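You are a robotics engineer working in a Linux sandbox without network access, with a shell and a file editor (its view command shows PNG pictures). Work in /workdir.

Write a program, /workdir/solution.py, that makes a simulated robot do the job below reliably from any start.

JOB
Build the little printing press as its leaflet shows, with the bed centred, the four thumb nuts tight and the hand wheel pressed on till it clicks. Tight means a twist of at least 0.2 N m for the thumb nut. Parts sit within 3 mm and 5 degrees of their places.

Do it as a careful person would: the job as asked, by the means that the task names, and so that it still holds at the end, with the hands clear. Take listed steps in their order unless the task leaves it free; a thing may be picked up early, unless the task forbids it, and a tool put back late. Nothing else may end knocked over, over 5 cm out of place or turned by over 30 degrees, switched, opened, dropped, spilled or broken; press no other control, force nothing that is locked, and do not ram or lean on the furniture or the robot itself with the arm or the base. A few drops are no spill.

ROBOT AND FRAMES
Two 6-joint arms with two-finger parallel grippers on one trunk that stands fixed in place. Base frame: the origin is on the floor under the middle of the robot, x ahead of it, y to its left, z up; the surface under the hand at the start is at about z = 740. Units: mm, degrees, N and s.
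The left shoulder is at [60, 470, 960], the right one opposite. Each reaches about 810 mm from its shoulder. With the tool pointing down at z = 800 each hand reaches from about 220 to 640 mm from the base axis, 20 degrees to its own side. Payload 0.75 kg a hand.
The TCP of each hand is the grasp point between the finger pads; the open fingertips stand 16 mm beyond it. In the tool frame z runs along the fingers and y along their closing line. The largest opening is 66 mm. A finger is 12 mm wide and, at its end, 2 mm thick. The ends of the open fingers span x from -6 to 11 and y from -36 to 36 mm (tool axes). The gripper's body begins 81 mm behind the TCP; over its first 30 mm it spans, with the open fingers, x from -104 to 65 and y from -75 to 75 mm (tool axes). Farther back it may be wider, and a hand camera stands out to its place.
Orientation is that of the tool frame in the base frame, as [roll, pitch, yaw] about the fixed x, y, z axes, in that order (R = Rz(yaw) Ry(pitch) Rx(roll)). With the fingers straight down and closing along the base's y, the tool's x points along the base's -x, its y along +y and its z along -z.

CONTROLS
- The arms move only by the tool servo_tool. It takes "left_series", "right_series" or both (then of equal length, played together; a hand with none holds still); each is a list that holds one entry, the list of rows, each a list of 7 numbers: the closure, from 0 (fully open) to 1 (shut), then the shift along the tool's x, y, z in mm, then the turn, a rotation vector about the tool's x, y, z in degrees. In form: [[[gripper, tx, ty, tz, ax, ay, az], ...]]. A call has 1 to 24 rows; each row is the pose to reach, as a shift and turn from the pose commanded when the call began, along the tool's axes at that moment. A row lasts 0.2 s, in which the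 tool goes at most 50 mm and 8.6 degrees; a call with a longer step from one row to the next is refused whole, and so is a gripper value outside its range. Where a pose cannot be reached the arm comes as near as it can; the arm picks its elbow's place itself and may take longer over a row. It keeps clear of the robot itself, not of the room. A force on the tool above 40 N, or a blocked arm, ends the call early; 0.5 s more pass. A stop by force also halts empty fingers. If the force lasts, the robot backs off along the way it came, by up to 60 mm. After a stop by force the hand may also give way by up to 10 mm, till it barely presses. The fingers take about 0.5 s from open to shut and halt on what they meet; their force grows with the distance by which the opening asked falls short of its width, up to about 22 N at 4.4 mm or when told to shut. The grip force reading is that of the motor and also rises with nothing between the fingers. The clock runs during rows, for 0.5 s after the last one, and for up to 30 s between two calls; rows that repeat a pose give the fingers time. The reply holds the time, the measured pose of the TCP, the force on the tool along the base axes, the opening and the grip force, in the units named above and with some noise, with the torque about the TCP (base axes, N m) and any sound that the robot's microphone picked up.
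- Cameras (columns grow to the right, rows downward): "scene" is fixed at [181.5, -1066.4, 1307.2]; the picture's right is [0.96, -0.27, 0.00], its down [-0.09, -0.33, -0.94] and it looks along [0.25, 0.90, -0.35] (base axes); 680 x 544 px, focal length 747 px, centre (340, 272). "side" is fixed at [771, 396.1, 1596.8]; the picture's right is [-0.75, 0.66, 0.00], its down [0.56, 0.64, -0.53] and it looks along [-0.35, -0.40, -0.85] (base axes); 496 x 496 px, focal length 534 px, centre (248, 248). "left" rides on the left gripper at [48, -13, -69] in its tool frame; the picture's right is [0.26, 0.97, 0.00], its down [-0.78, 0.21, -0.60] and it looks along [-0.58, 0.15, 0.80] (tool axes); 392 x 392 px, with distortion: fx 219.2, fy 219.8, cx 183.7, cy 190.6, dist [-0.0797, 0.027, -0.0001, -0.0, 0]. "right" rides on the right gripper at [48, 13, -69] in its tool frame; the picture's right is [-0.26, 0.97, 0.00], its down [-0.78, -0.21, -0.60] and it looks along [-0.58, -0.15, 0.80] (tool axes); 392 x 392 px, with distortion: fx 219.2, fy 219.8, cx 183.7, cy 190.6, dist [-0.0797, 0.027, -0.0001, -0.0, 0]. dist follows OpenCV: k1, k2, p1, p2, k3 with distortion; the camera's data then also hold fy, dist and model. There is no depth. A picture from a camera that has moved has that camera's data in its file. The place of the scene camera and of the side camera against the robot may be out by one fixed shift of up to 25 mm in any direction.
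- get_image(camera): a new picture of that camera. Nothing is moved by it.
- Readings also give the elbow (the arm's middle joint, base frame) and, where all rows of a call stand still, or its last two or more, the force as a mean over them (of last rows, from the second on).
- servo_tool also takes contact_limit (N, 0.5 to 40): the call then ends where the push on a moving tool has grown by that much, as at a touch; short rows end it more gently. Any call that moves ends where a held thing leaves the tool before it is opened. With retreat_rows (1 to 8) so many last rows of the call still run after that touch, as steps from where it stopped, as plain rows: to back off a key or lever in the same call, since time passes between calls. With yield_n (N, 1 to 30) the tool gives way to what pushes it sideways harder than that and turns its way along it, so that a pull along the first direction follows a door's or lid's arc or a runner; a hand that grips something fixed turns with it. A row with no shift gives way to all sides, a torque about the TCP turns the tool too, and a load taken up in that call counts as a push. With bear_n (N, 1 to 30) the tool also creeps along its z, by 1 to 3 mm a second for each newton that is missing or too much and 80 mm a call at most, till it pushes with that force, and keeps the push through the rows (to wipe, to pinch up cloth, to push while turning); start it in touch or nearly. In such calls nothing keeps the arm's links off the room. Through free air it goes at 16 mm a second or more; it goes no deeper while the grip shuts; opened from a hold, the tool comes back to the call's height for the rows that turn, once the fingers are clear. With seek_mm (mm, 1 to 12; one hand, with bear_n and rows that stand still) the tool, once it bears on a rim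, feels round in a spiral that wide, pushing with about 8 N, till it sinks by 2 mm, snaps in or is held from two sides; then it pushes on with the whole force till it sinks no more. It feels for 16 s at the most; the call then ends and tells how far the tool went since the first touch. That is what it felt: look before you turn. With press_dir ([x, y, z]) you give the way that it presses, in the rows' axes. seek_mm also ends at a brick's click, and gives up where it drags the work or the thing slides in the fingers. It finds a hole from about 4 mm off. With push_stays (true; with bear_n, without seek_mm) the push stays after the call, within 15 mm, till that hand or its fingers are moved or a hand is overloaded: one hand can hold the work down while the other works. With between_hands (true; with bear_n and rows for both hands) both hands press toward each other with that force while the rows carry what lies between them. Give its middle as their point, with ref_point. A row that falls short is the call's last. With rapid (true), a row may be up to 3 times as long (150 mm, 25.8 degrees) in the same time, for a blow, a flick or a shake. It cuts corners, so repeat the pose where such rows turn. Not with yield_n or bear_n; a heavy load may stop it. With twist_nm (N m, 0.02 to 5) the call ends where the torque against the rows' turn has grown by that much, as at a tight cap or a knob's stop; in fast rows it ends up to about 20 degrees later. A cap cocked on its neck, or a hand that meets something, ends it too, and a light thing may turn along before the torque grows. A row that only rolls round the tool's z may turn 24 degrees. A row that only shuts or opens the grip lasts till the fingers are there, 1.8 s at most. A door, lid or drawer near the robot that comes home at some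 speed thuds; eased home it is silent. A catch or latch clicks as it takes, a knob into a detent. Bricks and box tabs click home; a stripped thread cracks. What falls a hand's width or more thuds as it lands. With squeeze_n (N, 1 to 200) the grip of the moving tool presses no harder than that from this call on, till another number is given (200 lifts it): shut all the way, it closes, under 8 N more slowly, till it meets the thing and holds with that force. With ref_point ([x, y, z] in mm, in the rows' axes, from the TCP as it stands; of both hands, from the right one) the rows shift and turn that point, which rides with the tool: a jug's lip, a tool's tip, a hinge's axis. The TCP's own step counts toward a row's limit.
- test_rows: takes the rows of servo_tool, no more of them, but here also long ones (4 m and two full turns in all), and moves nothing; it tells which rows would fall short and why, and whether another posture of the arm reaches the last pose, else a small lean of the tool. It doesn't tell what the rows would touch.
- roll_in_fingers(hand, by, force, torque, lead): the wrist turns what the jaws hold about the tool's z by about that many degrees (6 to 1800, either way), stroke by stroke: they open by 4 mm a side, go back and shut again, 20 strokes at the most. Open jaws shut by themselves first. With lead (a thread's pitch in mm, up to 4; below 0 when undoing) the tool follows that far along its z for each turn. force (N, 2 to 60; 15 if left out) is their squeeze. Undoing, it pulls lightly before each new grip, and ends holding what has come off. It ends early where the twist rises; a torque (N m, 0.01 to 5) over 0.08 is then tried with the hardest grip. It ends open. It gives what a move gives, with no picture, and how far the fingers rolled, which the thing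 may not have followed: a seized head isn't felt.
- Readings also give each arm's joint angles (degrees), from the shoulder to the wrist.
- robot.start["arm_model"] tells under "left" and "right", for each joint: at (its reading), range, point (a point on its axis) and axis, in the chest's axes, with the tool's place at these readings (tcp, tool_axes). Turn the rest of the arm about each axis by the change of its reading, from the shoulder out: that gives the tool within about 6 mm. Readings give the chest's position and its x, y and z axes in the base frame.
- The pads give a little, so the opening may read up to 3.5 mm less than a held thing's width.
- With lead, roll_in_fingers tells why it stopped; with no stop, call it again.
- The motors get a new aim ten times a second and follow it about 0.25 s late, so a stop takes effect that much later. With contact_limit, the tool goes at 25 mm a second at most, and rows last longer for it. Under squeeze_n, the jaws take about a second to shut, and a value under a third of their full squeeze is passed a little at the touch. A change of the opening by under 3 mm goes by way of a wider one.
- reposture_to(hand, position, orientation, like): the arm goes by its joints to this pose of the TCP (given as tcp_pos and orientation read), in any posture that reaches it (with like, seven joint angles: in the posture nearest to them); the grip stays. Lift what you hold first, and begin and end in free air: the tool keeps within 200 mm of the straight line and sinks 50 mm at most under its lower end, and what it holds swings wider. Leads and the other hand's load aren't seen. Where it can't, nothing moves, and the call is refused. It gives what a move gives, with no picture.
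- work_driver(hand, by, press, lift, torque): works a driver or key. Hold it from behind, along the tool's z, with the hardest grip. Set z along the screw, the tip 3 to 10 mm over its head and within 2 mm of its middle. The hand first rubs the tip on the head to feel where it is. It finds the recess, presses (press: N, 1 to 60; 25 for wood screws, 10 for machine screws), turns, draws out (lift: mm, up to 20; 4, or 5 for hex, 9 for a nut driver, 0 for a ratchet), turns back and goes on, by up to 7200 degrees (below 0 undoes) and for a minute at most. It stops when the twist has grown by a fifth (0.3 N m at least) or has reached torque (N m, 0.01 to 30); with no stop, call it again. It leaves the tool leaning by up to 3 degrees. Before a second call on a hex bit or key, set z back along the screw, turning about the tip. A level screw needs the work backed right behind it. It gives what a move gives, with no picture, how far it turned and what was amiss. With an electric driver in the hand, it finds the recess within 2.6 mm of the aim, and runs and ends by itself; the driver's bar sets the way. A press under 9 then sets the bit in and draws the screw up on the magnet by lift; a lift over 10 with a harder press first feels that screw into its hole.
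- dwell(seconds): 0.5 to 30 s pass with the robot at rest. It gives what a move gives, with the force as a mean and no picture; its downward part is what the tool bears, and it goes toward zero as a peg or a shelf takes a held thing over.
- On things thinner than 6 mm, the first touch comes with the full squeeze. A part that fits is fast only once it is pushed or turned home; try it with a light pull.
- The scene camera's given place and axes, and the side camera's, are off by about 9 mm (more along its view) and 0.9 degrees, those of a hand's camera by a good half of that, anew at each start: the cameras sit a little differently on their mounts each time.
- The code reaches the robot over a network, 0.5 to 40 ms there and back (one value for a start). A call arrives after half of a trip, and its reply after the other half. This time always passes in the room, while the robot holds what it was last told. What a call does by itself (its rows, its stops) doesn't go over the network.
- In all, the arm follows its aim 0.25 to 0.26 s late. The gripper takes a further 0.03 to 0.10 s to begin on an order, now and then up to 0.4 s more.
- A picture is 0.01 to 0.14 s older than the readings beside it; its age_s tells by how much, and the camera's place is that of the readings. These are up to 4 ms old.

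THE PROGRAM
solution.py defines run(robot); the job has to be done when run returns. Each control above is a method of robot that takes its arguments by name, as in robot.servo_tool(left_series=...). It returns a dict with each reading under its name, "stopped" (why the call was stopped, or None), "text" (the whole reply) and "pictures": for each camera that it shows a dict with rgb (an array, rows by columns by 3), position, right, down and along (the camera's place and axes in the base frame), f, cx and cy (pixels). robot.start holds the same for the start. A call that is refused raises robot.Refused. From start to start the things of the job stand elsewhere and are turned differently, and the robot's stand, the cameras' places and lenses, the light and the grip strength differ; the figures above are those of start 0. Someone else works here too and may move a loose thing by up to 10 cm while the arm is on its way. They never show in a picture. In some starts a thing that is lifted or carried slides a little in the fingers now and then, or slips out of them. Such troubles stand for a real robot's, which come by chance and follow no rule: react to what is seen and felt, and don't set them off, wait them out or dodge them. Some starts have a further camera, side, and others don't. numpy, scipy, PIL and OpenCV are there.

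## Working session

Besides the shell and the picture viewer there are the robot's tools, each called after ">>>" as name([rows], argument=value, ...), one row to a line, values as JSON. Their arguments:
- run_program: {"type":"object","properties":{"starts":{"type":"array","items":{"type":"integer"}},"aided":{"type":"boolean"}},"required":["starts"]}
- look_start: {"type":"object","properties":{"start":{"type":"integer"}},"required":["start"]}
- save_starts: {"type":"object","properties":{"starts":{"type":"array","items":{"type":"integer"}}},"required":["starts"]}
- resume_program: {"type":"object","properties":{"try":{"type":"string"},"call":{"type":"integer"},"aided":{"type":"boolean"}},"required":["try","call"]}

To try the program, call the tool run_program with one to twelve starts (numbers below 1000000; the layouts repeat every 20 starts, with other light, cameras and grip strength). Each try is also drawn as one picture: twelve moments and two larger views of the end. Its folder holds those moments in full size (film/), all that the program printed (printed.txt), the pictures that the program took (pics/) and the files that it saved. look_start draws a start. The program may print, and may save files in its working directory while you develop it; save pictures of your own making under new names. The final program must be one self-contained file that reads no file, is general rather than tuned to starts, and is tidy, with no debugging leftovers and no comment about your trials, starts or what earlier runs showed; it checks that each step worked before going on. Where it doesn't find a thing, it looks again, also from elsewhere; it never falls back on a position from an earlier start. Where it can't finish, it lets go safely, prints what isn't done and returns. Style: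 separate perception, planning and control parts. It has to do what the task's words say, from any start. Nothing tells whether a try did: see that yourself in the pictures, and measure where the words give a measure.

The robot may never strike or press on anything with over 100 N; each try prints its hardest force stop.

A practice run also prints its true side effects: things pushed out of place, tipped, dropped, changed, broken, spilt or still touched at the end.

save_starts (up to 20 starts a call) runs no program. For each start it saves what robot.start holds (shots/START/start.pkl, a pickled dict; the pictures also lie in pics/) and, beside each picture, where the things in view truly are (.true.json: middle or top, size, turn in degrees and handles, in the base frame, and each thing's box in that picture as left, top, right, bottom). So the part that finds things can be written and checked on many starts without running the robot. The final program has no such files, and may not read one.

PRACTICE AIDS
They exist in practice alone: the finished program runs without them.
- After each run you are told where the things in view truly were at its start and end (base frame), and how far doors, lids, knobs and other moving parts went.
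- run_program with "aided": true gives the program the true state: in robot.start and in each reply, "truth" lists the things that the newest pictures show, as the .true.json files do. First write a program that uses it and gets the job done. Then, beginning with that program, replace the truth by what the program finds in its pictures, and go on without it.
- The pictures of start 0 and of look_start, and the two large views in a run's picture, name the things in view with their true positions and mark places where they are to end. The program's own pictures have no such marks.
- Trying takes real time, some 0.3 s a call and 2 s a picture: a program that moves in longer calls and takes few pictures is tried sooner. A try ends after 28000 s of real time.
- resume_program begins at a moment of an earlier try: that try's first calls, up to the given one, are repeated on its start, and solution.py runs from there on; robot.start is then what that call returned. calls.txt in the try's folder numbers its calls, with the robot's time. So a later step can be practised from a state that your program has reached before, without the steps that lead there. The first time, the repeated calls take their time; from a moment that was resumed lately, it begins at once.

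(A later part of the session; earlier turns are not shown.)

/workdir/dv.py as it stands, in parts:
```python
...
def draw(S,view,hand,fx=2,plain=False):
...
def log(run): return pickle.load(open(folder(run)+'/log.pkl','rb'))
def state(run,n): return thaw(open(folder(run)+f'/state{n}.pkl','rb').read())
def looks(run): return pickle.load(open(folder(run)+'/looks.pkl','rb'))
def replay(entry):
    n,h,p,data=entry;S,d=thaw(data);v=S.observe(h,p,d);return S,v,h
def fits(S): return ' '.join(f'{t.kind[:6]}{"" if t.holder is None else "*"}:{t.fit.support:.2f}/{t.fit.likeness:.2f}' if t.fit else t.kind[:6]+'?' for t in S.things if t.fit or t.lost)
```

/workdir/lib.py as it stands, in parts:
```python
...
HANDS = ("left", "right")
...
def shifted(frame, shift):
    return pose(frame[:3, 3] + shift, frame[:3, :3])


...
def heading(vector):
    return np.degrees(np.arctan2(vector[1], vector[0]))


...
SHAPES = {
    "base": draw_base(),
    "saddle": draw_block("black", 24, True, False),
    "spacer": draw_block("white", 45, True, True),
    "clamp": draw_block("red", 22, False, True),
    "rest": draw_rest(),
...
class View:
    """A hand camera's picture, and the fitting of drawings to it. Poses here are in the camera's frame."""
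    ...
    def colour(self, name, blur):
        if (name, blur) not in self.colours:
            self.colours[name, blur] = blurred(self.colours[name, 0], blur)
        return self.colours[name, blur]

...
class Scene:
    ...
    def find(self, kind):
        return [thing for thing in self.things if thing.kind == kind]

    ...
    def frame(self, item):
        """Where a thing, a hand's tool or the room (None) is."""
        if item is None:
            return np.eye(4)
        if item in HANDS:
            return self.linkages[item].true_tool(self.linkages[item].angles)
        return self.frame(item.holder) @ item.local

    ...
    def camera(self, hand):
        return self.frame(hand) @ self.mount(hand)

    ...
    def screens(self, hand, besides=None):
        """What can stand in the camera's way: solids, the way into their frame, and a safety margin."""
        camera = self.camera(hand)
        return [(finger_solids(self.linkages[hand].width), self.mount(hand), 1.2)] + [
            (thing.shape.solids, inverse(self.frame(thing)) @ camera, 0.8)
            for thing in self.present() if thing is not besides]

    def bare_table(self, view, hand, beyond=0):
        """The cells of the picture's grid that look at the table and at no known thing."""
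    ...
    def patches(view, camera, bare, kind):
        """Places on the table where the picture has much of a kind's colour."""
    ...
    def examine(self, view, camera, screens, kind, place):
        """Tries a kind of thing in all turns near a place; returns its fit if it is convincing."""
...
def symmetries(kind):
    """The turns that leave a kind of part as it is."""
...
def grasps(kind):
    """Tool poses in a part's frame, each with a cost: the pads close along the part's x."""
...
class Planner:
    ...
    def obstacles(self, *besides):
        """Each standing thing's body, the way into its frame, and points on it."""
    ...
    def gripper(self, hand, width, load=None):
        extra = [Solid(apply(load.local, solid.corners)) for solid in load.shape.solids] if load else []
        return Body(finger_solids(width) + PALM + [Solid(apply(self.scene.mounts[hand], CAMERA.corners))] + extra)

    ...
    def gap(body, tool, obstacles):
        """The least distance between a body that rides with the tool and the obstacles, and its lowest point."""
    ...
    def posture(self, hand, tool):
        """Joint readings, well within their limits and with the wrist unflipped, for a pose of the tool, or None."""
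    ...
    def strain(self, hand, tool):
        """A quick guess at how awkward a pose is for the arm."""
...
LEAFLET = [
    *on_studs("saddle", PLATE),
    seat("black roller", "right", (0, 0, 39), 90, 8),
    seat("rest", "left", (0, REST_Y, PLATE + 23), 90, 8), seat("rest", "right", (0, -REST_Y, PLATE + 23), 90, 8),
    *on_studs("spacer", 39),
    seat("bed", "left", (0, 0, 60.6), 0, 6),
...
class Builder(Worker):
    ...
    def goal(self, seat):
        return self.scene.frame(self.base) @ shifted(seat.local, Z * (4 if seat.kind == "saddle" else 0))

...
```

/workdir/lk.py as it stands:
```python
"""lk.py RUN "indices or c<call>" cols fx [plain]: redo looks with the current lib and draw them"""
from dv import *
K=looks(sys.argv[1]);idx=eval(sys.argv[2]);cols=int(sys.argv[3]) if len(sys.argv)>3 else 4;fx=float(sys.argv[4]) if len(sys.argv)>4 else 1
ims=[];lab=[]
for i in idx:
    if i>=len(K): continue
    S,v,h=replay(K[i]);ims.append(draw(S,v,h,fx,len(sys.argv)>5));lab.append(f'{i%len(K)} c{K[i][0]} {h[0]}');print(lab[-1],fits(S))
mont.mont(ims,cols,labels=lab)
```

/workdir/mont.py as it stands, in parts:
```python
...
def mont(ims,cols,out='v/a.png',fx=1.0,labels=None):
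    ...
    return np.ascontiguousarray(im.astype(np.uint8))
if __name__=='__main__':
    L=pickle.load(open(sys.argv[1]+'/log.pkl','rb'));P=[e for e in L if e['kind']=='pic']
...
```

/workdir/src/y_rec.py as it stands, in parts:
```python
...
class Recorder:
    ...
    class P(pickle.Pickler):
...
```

View /workdir/v/b.png

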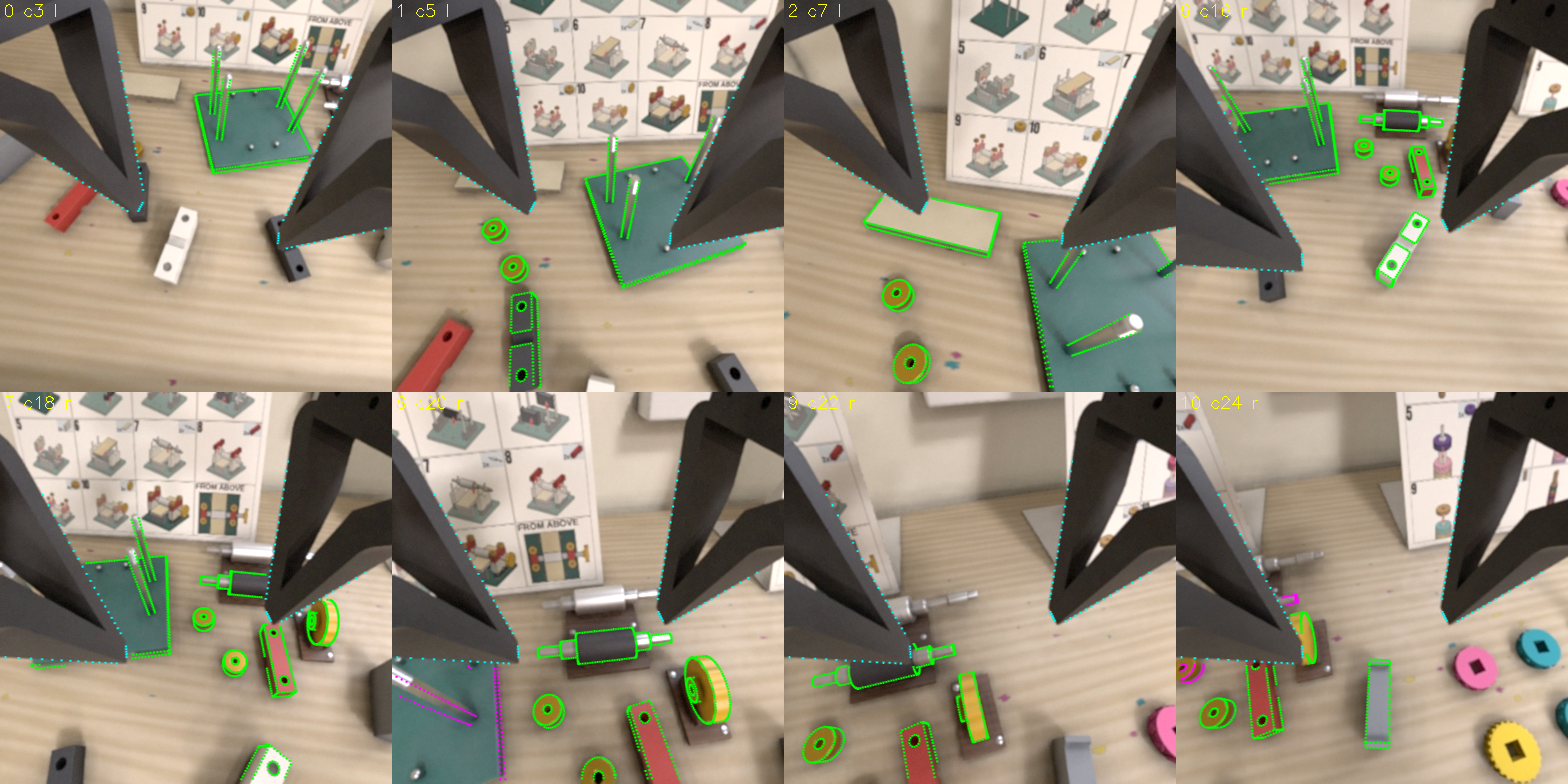

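View /workdir/v/a.png

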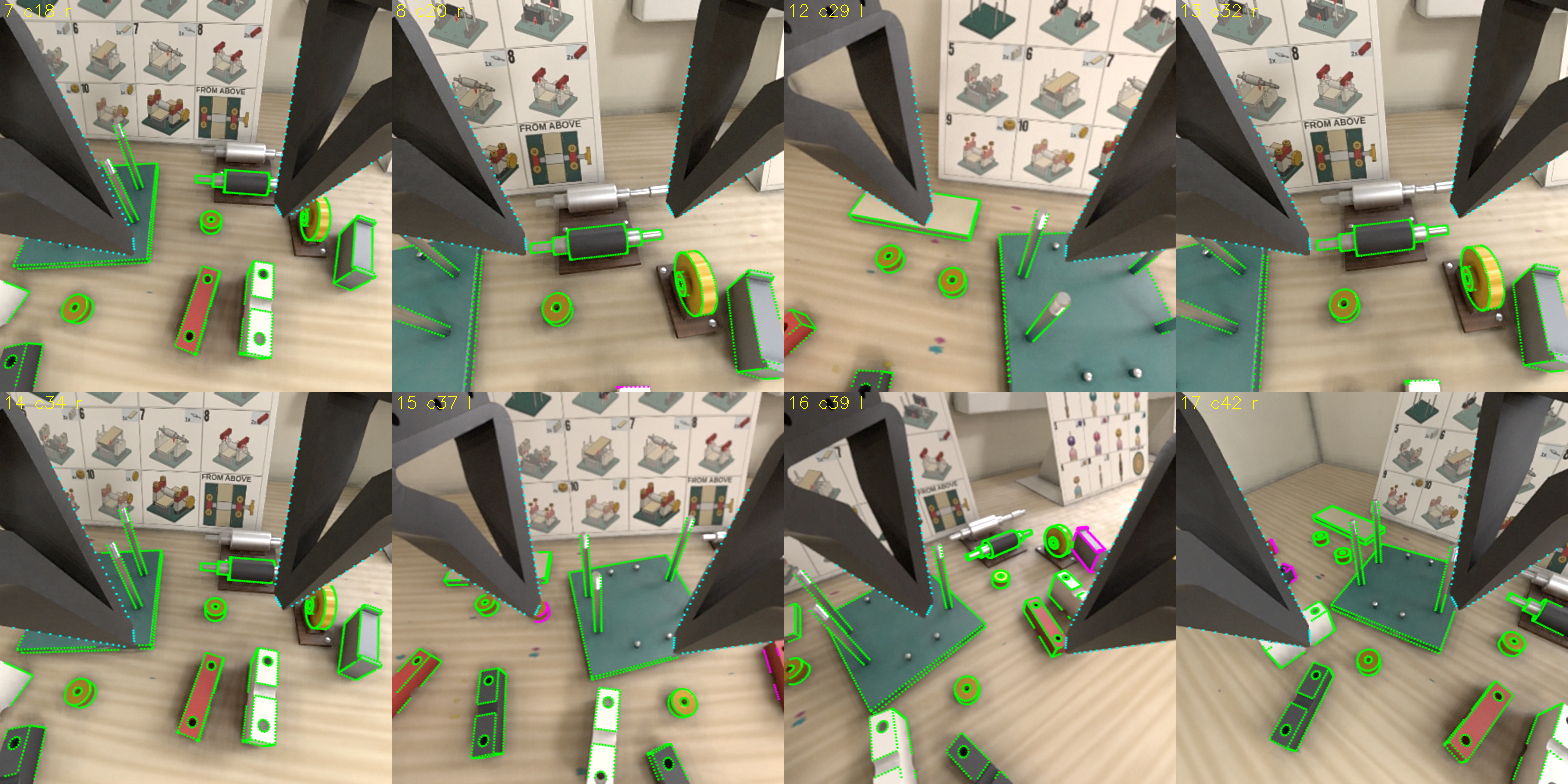

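```bash
cd /workdir && cat > te.py <<'E'
from dv import *
def probe(run,i,kind):
    K=looks(run);S,v,h=replay(K[i]);cam=S.camera(h);scr=S.screens(h)
    bare=cv2.resize(S.bare_table(v,h,30).astype(np.float32),(v.size,)*2)
    print(run,i,kind)
    of=View.fit
    def f(self,*a,**k):
        r=of(self,*a,**k);print('    fit',r and (np.round(np.array(r[3:6])*100),(cam@r.frame)[:3,3],round(heading((cam@r.frame)[:3,0]))));return r
    View.fit=f
    for p in S.patches(v,cam,bare,kind): print('  patch',p);S.examine(v,cam,scr,kind,p)
    View.fit=of
    c=v.colour(SHAPES[kind].colour,1)
    return [draw(S,v,h,1,True),np.repeat((c[...,None]*255).astype(np.uint8),3,2)[::-1,::-1].copy()],v
if __name__=='__main__':
    ims=[]
    for a in eval(sys.argv[1]): ims+=probe(*a)[0]
    mont.mont(ims,4)
E
python3 te.py "[('019_start51',0,'spacer'),('019_start51',8,'silver roller'),('019_start42',8,'silver roller'),('019_start51',5,'spacer')]"; cat mont.py
```

```text
019_start51 0 spacer
  patch [328.5 130.9 773.8]
    fit (array([ 71.,  58., 100.]), array([338.4, 127.7, 769.5]), -106)
  patch [354.5 123.5 773.8]
    fit (array([ 70.,  59., 100.]), array([339.4, 127.8, 767.8]), -106)
  patch [675.8 108.8 773.8]
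    fit (array([53., 30., 93.]), array([662.3,  94.2, 759.4]), 179)
019_start51 8 silver roller
  patch [ 664.8 -151.5  769.2]
    fit (array([ 54.,  51., 100.]), array([ 679.7, -125.1,  764.6]), 176)
  patch [ 696.7 -158.2  769.2]
    fit (array([ 57.,  57., 100.]), array([ 680.2, -125.9,  763.9]), 176)
  patch [699.3 -69.1 769.2]
    fit (array([46., 51., 94.]), array([711.1, -71.2, 765. ]), -178)
  patch [ 509.  -248.9  769.2]
  patch [ 559.2 -222.7  769.2]
019_start42 8 silver roller
  patch [ 680.8 -144.1  769.2]
    fit (array([46., 60., 98.]), array([ 688.1, -111.4,  761.2]), 180)
  patch [700.6 -68.9 769.2]
    fit (array([41., 67., 65.]), array([709.2, -46.4, 765.6]), -163)
  patch [ 673.4 -223.4  769.2]
    fit (array([65., 47., 73.]), array([ 667.1, -212.7,  759.4]), 176)
019_start51 5 spacer
  patch [310.8 135.9 773.8]
    fit (array([98., 36., 40.]), array([343.2, 128.2, 763.5]), -106)
  patch [678.5 212.7 773.8]
    fit (array([36., 26., 93.]), array([691.9, 229.6, 761.7]), -95)
import cv2,numpy as np,pickle,sys
def mont(ims,cols,out='v/a.png',fx=1.0,labels=None):
    ims=[cv2.resize(i,None,fx=fx,fy=fx,interpolation=cv2.INTER_CUBIC) for i in ims]
    H=max(i.shape[0] for i in ims);W=max(i.shape[1] for i in ims)
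    rows=-(-len(ims)//cols);o=np.zeros((rows*H,cols*W,3),np.uint8)
    for k,i in enumerate(ims):
        i=i.copy()
        if labels is not None: cv2.putText(i,str(labels[k]),(3,16),0,.55,(0,255,255),1)
        o[k//cols*H:k//cols*H+i.shape[0],k%cols*W:k%cols*W+i.shape[1]]=i
    cv2.imwrite(out,o)
def up(rgb,gain=True):
    im=rgb[::-1,::-1,::-1] if rgb.shape[0]==392 else rgb[:,:,::-1]
    im=im.astype(np.float32)
    if gain: im=255*(np.clip(im/np.percentile(im,99.5),0,1))**.75
    return np.ascontiguousarray(im.astype(np.uint8))
if __name__=='__main__':
    L=pickle.load(open(sys.argv[1]+'/log.pkl','rb'));P=[e for e in L if e['kind']=='pic']
    idx=eval(sys.argv[2]) if len(sys.argv)>2 else range(len(P))
    idx=[i for i in idx if i<len(P)]
    mont([up(P[i]['pic']['rgb']) for i in idx],int(sys.argv[3]) if len(sys.argv)>3 else 5,fx=float(sys.argv[4]) if len(sys.argv)>4 else 1,labels=idx)
```

View /workdir/v/a.png

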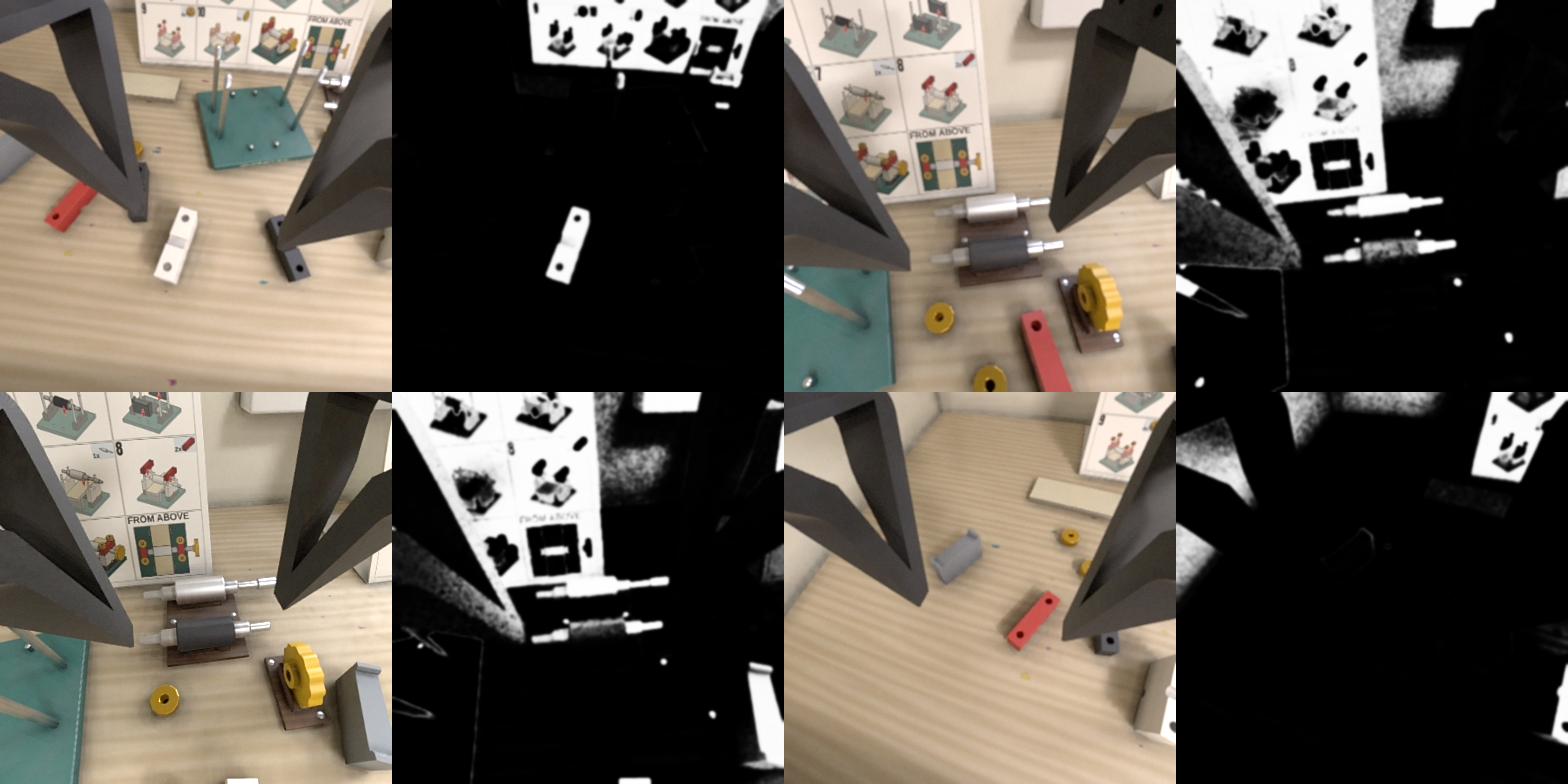

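```bash
cd /workdir && cat > tc.py <<'E'
"""tc.py RUN from to: short call log"""
from dv import *
L=log(sys.argv[1]);a,b=int(sys.argv[2]),int(sys.argv[3]);o=int(sys.argv[4]) if len(sys.argv)>4 else 0
for i in range(a,min(b,len(L)+o)):
    n,k,r=L[i-o]
    if n=='get_image': print(i,'pic',k['camera']);continue
    hs=[h for h in HANDS if h+'_series' in k or k.get('hand')==h] or HANDS
    print(i,n[:5],r['clock'],*[(h[0],len(k[h+'_series'][0]) if h+'_series' in k else '',r[h+'_tcp_pos'],r[h+'_force'],r[h+'_gripper_width'],r[h+'_gripper_force']) for h in hs],r['stopped'] or '',r.get('heard',''))
E
python3 tc.py 019_start46 52 72 | cut -c1-260; python3 - <<'E'
import sys;sys.argv=['']
from dv import *
print([(i,k[0]) for i,k in enumerate(looks('019_start46')) if 50<k[0]<90])
L=log('019_start50');print([(i,r['clock'],r['stopped'][:70]) for i,(n,k,r) in enumerate(L) if r.get('stopped')])
print([(i,k[0]) for i,k in enumerate(looks('019_start50')) if 425<k[0]<460])
L=log('019_start43');print([(i,r['clock'],r['stopped'][:70]) for i,(n,k,r) in enumerate(L) if r.get('stopped')])
E
```

```text
52 servo 75.8 ('r', 5, [322.6, -32.4, 792.2], [0.8, 2.2, 4.9], 36.0, 0.0)  
53 servo 76.5 ('r', 1, [321.1, -30.8, 790.0], [1.6, 2.8, 4.1], 36.0, 0.0)  
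54 servo 77.8 ('r', 1, [320.9, -31.7, 789.1], [-1.0, -1.7, 3.9], 19.3, 29.6)  
55 servo 79.2 ('r', 4, [319.3, -33.8, 816.2], [2.4, 3.3, -8.3], 19.3, 30.2)  
56 pic right
57 servo 82.7 ('r', 10, [253.4, -235.0, 816.7], [6.2, 7.1, -5.2], 19.3, 29.9)  
58 pic right
59 servo 84.5 ('r', 3, [259.8, -234.3, 799.5], [1.5, 2.2, 4.6], 19.3, 29.7)  
60 servo 86.1 ('r', 5, [258.5, -233.0, 787.9], [0.6, -0.1, 8.8], 19.3, 29.8)  
61 servo 87.0 ('r', 1, [257.7, -233.4, 786.5], [-0.1, -1.6, 3.4], 30.8, 0.1)  
62 servo 88.6 ('r', 5, [257.5, -231.8, 826.2], [0.8, 0.4, -8.3], 30.8, 0.1)  
63 pic right
64 servo 92.1 ('r', 8, [221.4, -377.7, 981.0], [5.6, 4.7, 1.2], 30.8, 0.1)  
65 servo 95.7 ('l', 15, [420.9, 80.0, 823.1], [-10.2, 11.9, 0.8], 65.6, 0.1)  
66 pic left
67 servo 97.6 ('l', 3, [420.6, 77.9, 795.2], [1.7, -0.6, 5.2], 35.2, 0.1)  
68 pic left
69 servo 98.9 ('l', 1, [419.0, 80.3, 789.9], [5.0, -4.2, 1.6], 35.2, 0.2)  
70 servo 100.2 ('l', 4, [418.5, 80.5, 769.6], [-3.8, 2.9, 3.7], 35.2, 0.2)  
71 servo 101.2 ('l', 1, [418.8, 80.3, 769.5], [6.0, -7.0, 5.8], 19.0, 30.0)  
[(19, 56), (20, 58), (21, 63), (22, 66), (23, 68), (24, 73), (25, 77), (26, 79), (27, 81), (28, 83), (29, 85), (30, 87), (31, 89)]
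[(186, 314.4, 'stopped in row 1 (right hand): the held thing left the tool; the comma'), (223, 369.6, 'stopped in row 5 (right hand): the force on the tool passed its limit '), (224, 371.1, 'stopped in row 1 (right hand): the force on the tool passed its limit '), (234, 384.7, 'stopped in row 5 (right hand): the force on the tool passed its limit '), (236, 386.4, 'stopped in row 1 (right hand): the force on the tool passed its limit '), (248, 403.4, 'stopped in row 6 (right hand): the force on the tool passed its limit '), (249, 404.8, 'stopped in row 2 (right hand): the force on the tool passed its limit '), (447, 663.6, 'stopped in row 2 (left hand): the held thing left the tool; the comman')]
[(111, 428), (112, 430), (113, 436), (114, 440), (115, 442), (116, 446), (117, 450), (118, 452), (119, 454), (120, 458)]
[(606, 843.1, 'stopped in row 5 (left hand): the force on the tool passed its limit a')]
```

```bash
cd /workdir && python3 tc.py 019_start46 72 78 | cut -c1-260; python3 tc.py 019_start50 180 192 | cut -c1-200;  python3 tc.py 019_start50 218 252 | cut -c1-150; python3 tc.py 019_start50 444 450 | cut -c1-200; python3 lk.py 019_start46 "[23,24,25,26]" 4 1 plain >/dev/null; cp v/a.png v/b.png; python3 lk.py 019_start50 "[115,116,117,118,119,120,121,122]" 4 1 >/dev/null; python3 -c "
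import cv2,numpy as np;cv2.imwrite('v/a.png',np.vstack([cv2.imread('v/b.png'),cv2.imread('v/a.png')]))"; grep -n -i "troub\|drop" runs/019_start50/printed.txt runs/019_start43/printed.txt
```

```text
72 servo 102.5 ('l', 4, [416.6, 82.2, 795.0], [2.7, -2.5, -8.2], 19.0, 29.9)  
73 pic left
74 servo 105.3 ('l', 16, [422.0, 201.1, 838.5], [-8.5, 6.4, 0.3], 0.0, 23.5) stopped in row 9 (left hand): the held thing left the tool; the commanded pose is now the measured one 
75 servo 106.8 ('l', 1, [422.1, 200.8, 838.7], [-1.4, 1.5, -0.1], 65.8, 0.0)  
76 servo 109.2 ('l', 9, [450.0, 108.4, 928.9], [-13.1, 12.3, -2.9], 65.8, 0.0)  
77 pic left
180 pic right
181 servo 309.0 ('r', 1, [288.6, -303.2, 789.5], [-1.7, -1.2, 4.5], 35.6, 0.0)  
182 servo 310.6 ('r', 5, [290.2, -302.6, 767.8], [0.5, 1.1, 5.6], 35.6, 0.0)  
183 servo 311.5 ('r', 1, [290.7, -302.1, 767.8], [4.5, 4.2, 7.1], 19.3, 33.0)  
184 servo 312.9 ('r', 4, [291.1, -302.2, 800.6], [0.2, 1.6, -9.4], 0.0, 25.8)  
185 pic right
186 servo 314.4 ('r', 13, [291.3, -302.4, 801.7], [-0.7, -0.1, 2.7], 0.0, 26.0) stopped in row 1 (right hand): the held thing left the tool; the commanded pose is now the measured one 
187 servo 315.6 ('r', 1, [292.1, -301.9, 801.8], [4.8, 3.7, 0.9], 65.8, 0.0)  
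188 servo 318.2 ('r', 10, [334.4, -300.9, 924.6], [-8.3, -4.1, -2.9], 65.8, 0.0)  
189 pic right
190 servo 321.7 ('r', 8, [292.7, -301.5, 822.0], [2.5, 0.2, 6.3], 65.8, 0.0)  
191 pic right
218 servo 364.2 ('r', 24, [608.1, -141.9, 884.4], [2.4, 2.4, 4.6], 65.7, 0.2)  
219 servo 365.4 ('r', 3, [607.7, -142.1, 826.7], [1.8, 0.7, 3.9], 65.7, 0.1)  
220 pic right
221 servo 367.4 ('r', 4, [605.7, -142.6, 797.1], [1.8, 2.0, 4.4], 40.9, 0.2)  
222 pic right
223 servo 369.6 ('r', 5, [606.1, -142.2, 795.9], [0.7, 3.6, 3.1], 41.8, 1.8) stopped in row 5 (right hand): the force on the tool passed its limit at 
224 servo 371.1 ('r', 1, [605.7, -141.4, 795.6], [0.8, 4.3, 4.2], 41.8, 1.7) stopped in row 1 (right hand): the force on the tool passed its limit at 
225 servo 372.0 ('r', 1, [606.1, -141.2, 796.9], [-1.4, -0.3, 2.2], 0.0, 25.7)  
226 servo 372.9 ('r', 1, [609.6, -141.4, 803.0], [-0.9, 0.0, 3.3], 29.4, 0.0)  
227 servo 374.5 ('r', 5, [608.5, -141.0, 848.0], [4.3, 2.8, -7.9], 29.9, 0.1)  
228 servo 378.9 ('r', 4, [608.8, -143.4, 833.9], [-14.4, -10.6, 1.7], 65.8, 0.0)  
229 pic right
230 servo 380.7 ('r', 4, [607.5, -142.1, 800.0], [-12.7, -9.3, 4.4], 40.9, 0.1)  
231 pic right
232 servo 381.9 ('r', 1, [607.8, -141.7, 796.4], [-14.4, -11.1, 3.7], 40.9, 0.0)  
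233 servo 382.6 ('r', 1, [607.9, -141.5, 796.5], [-12.3, -9.2, 3.1], 40.9, 0.1)  
234 servo 384.7 ('r', 5, [608.7, -140.0, 793.6], [4.3, 4.6, 4.1], 41.5, 2.7) stopped in row 5 (right hand): the force on the tool passed its limit at 
235 servo 385.4 ('r', 1, [607.5, -140.5, 793.5], [-5.3, 1.2, 19.8], 41.3, 0.9)  
236 servo 386.4 ('r', 1, [608.2, -140.3, 793.4], [8.4, 7.9, 4.5], 41.1, 1.3) stopped in row 1 (right hand): the force on the tool passed its limit at 
237 servo 387.4 ('r', 1, [609.1, -140.4, 796.0], [-2.4, -2.2, 2.2], 0.0, 16.2)  
238 servo 388.3 ('r', 1, [609.9, -139.5, 796.6], [3.1, 4.4, 2.1], 30.2, 0.1)  
239 servo 389.9 ('r', 5, [609.9, -139.0, 841.6], [1.6, 1.5, -8.1], 30.2, 0.0)  
240 servo 393.3 ('r', 3, [610.1, -144.7, 829.8], [-14.9, -10.8, 2.6], 66.2, 0.0)  
241 pic right
242 servo 397.8 ('r', 3, [638.3, -140.7, 827.3], [-14.8, -10.2, 3.8], 66.2, 0.1)  
243 pic right
244 servo 399.7 ('r', 4, [640.7, -141.3, 800.9], [-5.3, -3.2, 3.5], 41.3, 0.1)  
245 pic right
246 servo 400.9 ('r', 1, [641.1, -140.8, 801.0], [-7.8, -3.8, 7.5], 41.1, 0.0)  
247 servo 401.6 ('r', 1, [639.7, -140.7, 799.8], [2.9, 2.0, 8.3], 40.8, 0.1)  
248 servo 403.4 ('r', 6, [642.7, -139.9, 801.4], [8.9, 8.4, 3.5], 41.4, 0.6) stopped in row 6 (right hand): the force on the tool passed its limit at 
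249 servo 404.8 ('r', 2, [642.8, -139.4, 801.3], [9.2, 8.6, 3.6], 41.3, 0.8) stopped in row 2 (right hand): the force on the tool passed its limit at 
250 servo 405.8 ('r', 1, [642.6, -139.8, 800.4], [2.4, 3.3, 0.6], 0.0, 17.6)  
251 servo 406.7 ('r', 1, [643.9, -140.0, 802.5], [-2.4, -1.9, 1.3], 29.9, 0.1)  
444 servo 661.1 ('l', 1, [410.1, 298.5, 770.0], [-3.7, 0.8, 5.2], 19.0, 33.3)  
445 servo 662.5 ('l', 4, [409.2, 299.4, 802.7], [-0.6, -0.8, -8.1], 5.7, 0.0)  
446 pic left
447 servo 663.6 ('l', 7, [409.4, 299.2, 804.2], [0.3, 0.5, 1.7], 0.0, 25.5) stopped in row 2 (left hand): the held thing left the tool; the commanded pose is now the measured one 
448 servo 664.7 ('l', 1, [409.4, 299.2, 804.2], [1.3, -0.1, 1.1], 66.0, 0.1)  
449 servo 666.9 ('l', 8, [336.2, 304.2, 928.4], [9.6, -5.4, -2.9], 66.0, 0.1)  
runs/019_start50/printed.txt:20:TROUBLE a part slipped out of the fingers 314.4
runs/019_start50/printed.txt:21:DROPPED saddle [ 290.5 -304.6  786.1]
runs/019_start50/printed.txt:33:TROUBLE the fingers did not close on the black roller 372.0
runs/019_start50/printed.txt:34:TROUBLE the fingers did not close on the black roller 387.4
runs/019_start50/printed.txt:35:TROUBLE the fingers did not close on the black roller 405.8
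runs/019_start50/printed.txt:85:TROUBLE no hand gets a grasp on the bed 651.7
runs/019_start50/printed.txt:86:TROUBLE a part slipped out of the fingers 663.6
runs/019_start50/printed.txt:87:DROPPED clamp [412.5 297.  765.3]
runs/019_start50/printed.txt:94:TROUBLE no hand gets a grasp on the bed 715.1
runs/019_start50/printed.txt:101:TROUBLE no hand gets a grasp on the bed 766.2
runs/019_start50/printed.txt:118:    raise Trouble(f"no hand gets a grasp on the {seat.kind}")
runs/019_start50/printed.txt:119:<run_path>.Trouble: no hand gets a grasp on the bed
runs/019_start43/printed.txt:94:TROUBLE the spacer sticks on its way in 537.4
runs/019_start43/printed.txt:131:TROUBLE no hand gets a grasp on the bed 710.0
runs/019_start43/printed.txt:138:TROUBLE no hand gets a grasp on the bed 760.4
runs/019_start43/printed.txt:145:TROUBLE no hand gets a grasp on the bed 813.2
runs/019_start43/printed.txt:152:TROUBLE no hand gets a grasp on the bed 847.8
runs/019_start43/printed.txt:169:    raise Trouble(f"no hand gets a grasp on the {seat.kind}")
runs/019_start43/printed.txt:170:<run_path>.Trouble: no hand gets a grasp on the bed
```

View /workdir/v/a.png

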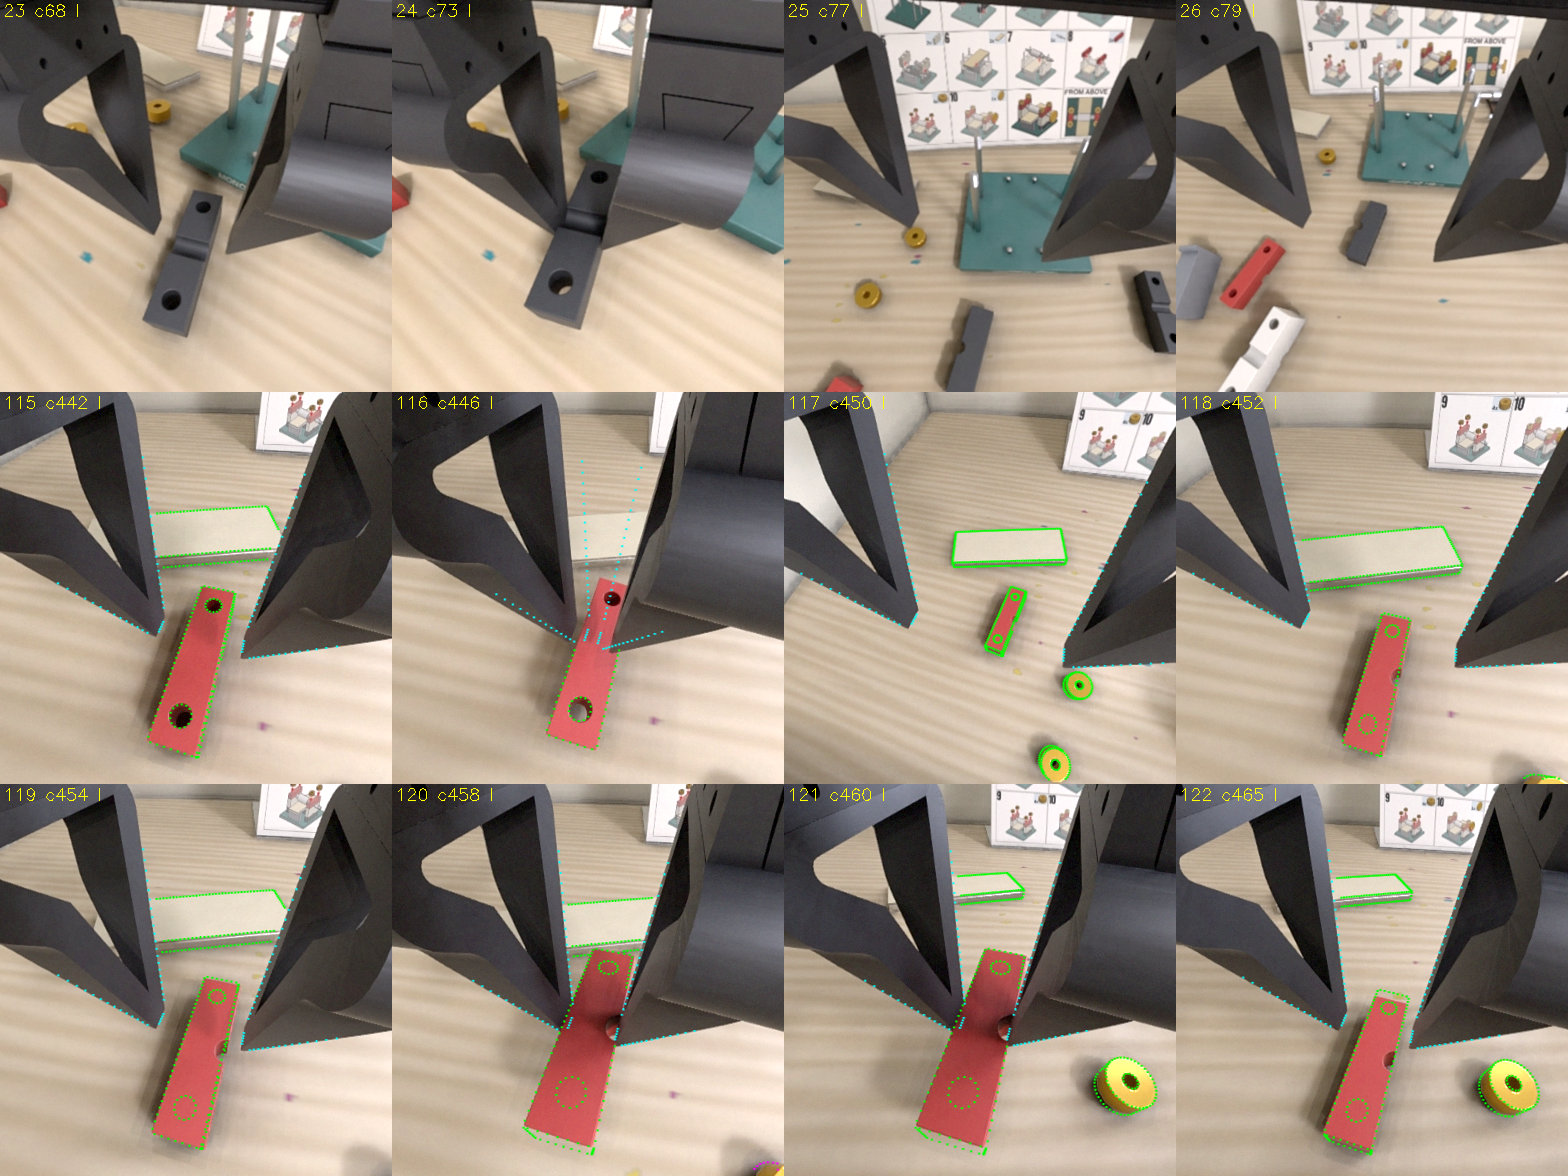

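```bash
cd /workdir && python3 - <<'E'
import sys;sys.argv=['']
from dv import *
K=looks('019_start50');idx=[i for i,k in enumerate(K) if 218<k[0]<262];print([(i,K[i][0]) for i in idx]);ims=[]
for i in idx[:8]:
    S,v,h=replay(K[i]);ims.append(draw(S,v,h,1));t=S.find('black roller')[0];print(K[i][0],S.frame(t)[:3,3],S.frame(t)[:3,1]*100,S.frame(h)[:3,3],S.frame(h)[:3,[0,2]].T.ravel()*100,fits(S)[:100])
mont.mont(ims,4)
b=state('019_start43',442);P=b.planner;S=b.scene;bed=S.find('bed')[0];print(bed.local[:3,3]);bed.local[:2,3]=(507,317)
s=LEAFLET[7];g=b.goal(s);obs=P.obstacles(bed);body=P.gripper('left',66)
for c,gr in grasps('bed'):
    for nm,f in(('pick',S.frame(bed)),('put',g)):
        print(round(c,1),nm,[(round(P.strain('left',f@t@gr),1),[round(P.gap(body,shifted(f@t@gr,Z*r),obs)[0],1) for r in(0,15,35)],round(P.gap(body,f@t@gr,obs)[1],1),P.posture('left',f@t@gr) is not None) for t in symmetries('bed')])
    if c>1: break
E
```

```text
[(66, 220), (67, 222), (68, 229), (69, 231), (70, 241), (71, 243), (72, 245), (73, 254), (74, 256)]
220 [ 618.4 -149.4  762.4] [   0.5 -100.    -1.1] [ 613.4 -145.9  825.7] [  -0.6 -100.    -1.1   58.8    0.5  -80.9] nut:0.84/0.71 bed:0.92/0.51 black :0.83/0.40 silver:0.81/0.27
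222 [ 618.2 -149.5  762.3] [   0.7 -100.    -1.1] [ 611.3 -146.6  795.9] [  -0.1 -100.    -1.4   59.2    1.1  -80.6] bed:0.92/0.52 black :0.74/0.42 silver:0.77/0.23
229 [ 618.1 -149.4  762.4] [   0.8 -100.    -1.2] [ 614.1 -146.5  832.9] [   0.6 -100.    -2.7   50.8    2.7  -86.1] nut:0.86/0.75 bed:0.94/0.54 black :0.82/0.43 silver:0.82/0.30
231 [ 618.1 -149.4  762.4] [   0.8 -100.    -1.2] [ 612.9 -145.4  799. ] [   0.8 -100.    -1.9   50.5    2.1  -86.3] nut:0.93/0.69 bed:0.92/0.53 black :0.80/0.42 silver:0.82/0.25
241 [ 650.3 -147.9  762.3] [   1.5 -100.    -2.2] [ 615.6 -148.1  828.6] [   0.3 -100.    -2.6   50.9    2.3  -86. ] nut:0.88/0.73 bed:0.88/0.54 black :0.91/0.38 silver:0.60/0.22
243 [ 650.  -148.   762.6] [   0.8 -100.    -1.7] [ 644.  -144.3  826. ] [  0.5 -99.9  -3.5  58.9   3.1 -80.8] nut:0.85/0.72 bed:0.90/0.55 black :0.84/0.33 silver:0.82/0.51
245 [ 650.1 -148.1  762.6] [   0.9 -100.    -1.7] [ 646.3 -145.3  799.5] [   0.4 -100.    -2.5   59.6    2.3  -80.2] black :0.81/0.25
254 [ 645.1 -145.9  762.7] [  -0.7 -100.    -1.5] [ 640.4 -147.1  815.3] [   0.3 -100.    -0.6   56.6    0.6  -82.4] nut:0.82/0.69 bed:0.92/0.54 black :0.87/0.38 silver:0.76/0.36
[641.4 274.4 745.7]
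0.3 pick [(np.float64(1.1), [30.0, 30.0, 30.0], np.float64(742.9), True), (np.float64(0.9), [30.0, 30.0, 30.0], np.float64(743.0), True)]
0.3 put [(np.float64(0.4), [np.float64(-0.8), np.float64(4.7), np.float64(9.8)], np.float64(798.4), True), (np.float64(2.0), [np.float64(-0.8), np.float64(4.8), np.float64(9.8)], np.float64(798.3), True)]
0.8 pick [(np.float64(1.4), [30.0, 30.0, 30.0], np.float64(742.8), True), (np.float64(1.2), [30.0, 30.0, 30.0], np.float64(742.9), True)]
0.8 put [(np.float64(0.6), [np.float64(-2.0), np.float64(1.2), np.float64(7.6)], np.float64(798.2), True), (np.float64(2.3), [np.float64(-2.0), np.float64(1.2), np.float64(7.6)], np.float64(798.2), True)]
1.3 pick [(np.float64(1.7), [np.float64(26.6), 30.0, 30.0], np.float64(742.7), True), (np.float64(1.5), [30.0, 30.0, 30.0], np.float64(742.8), True)]
1.3 put [(np.float64(0.8), [np.float64(-2.0), np.float64(0.9), np.float64(6.6)], np.float64(798.1), True), (np.float64(3.3), [np.float64(-2.0), np.float64(0.9), np.float64(6.5)], np.float64(798.1), True)]
```

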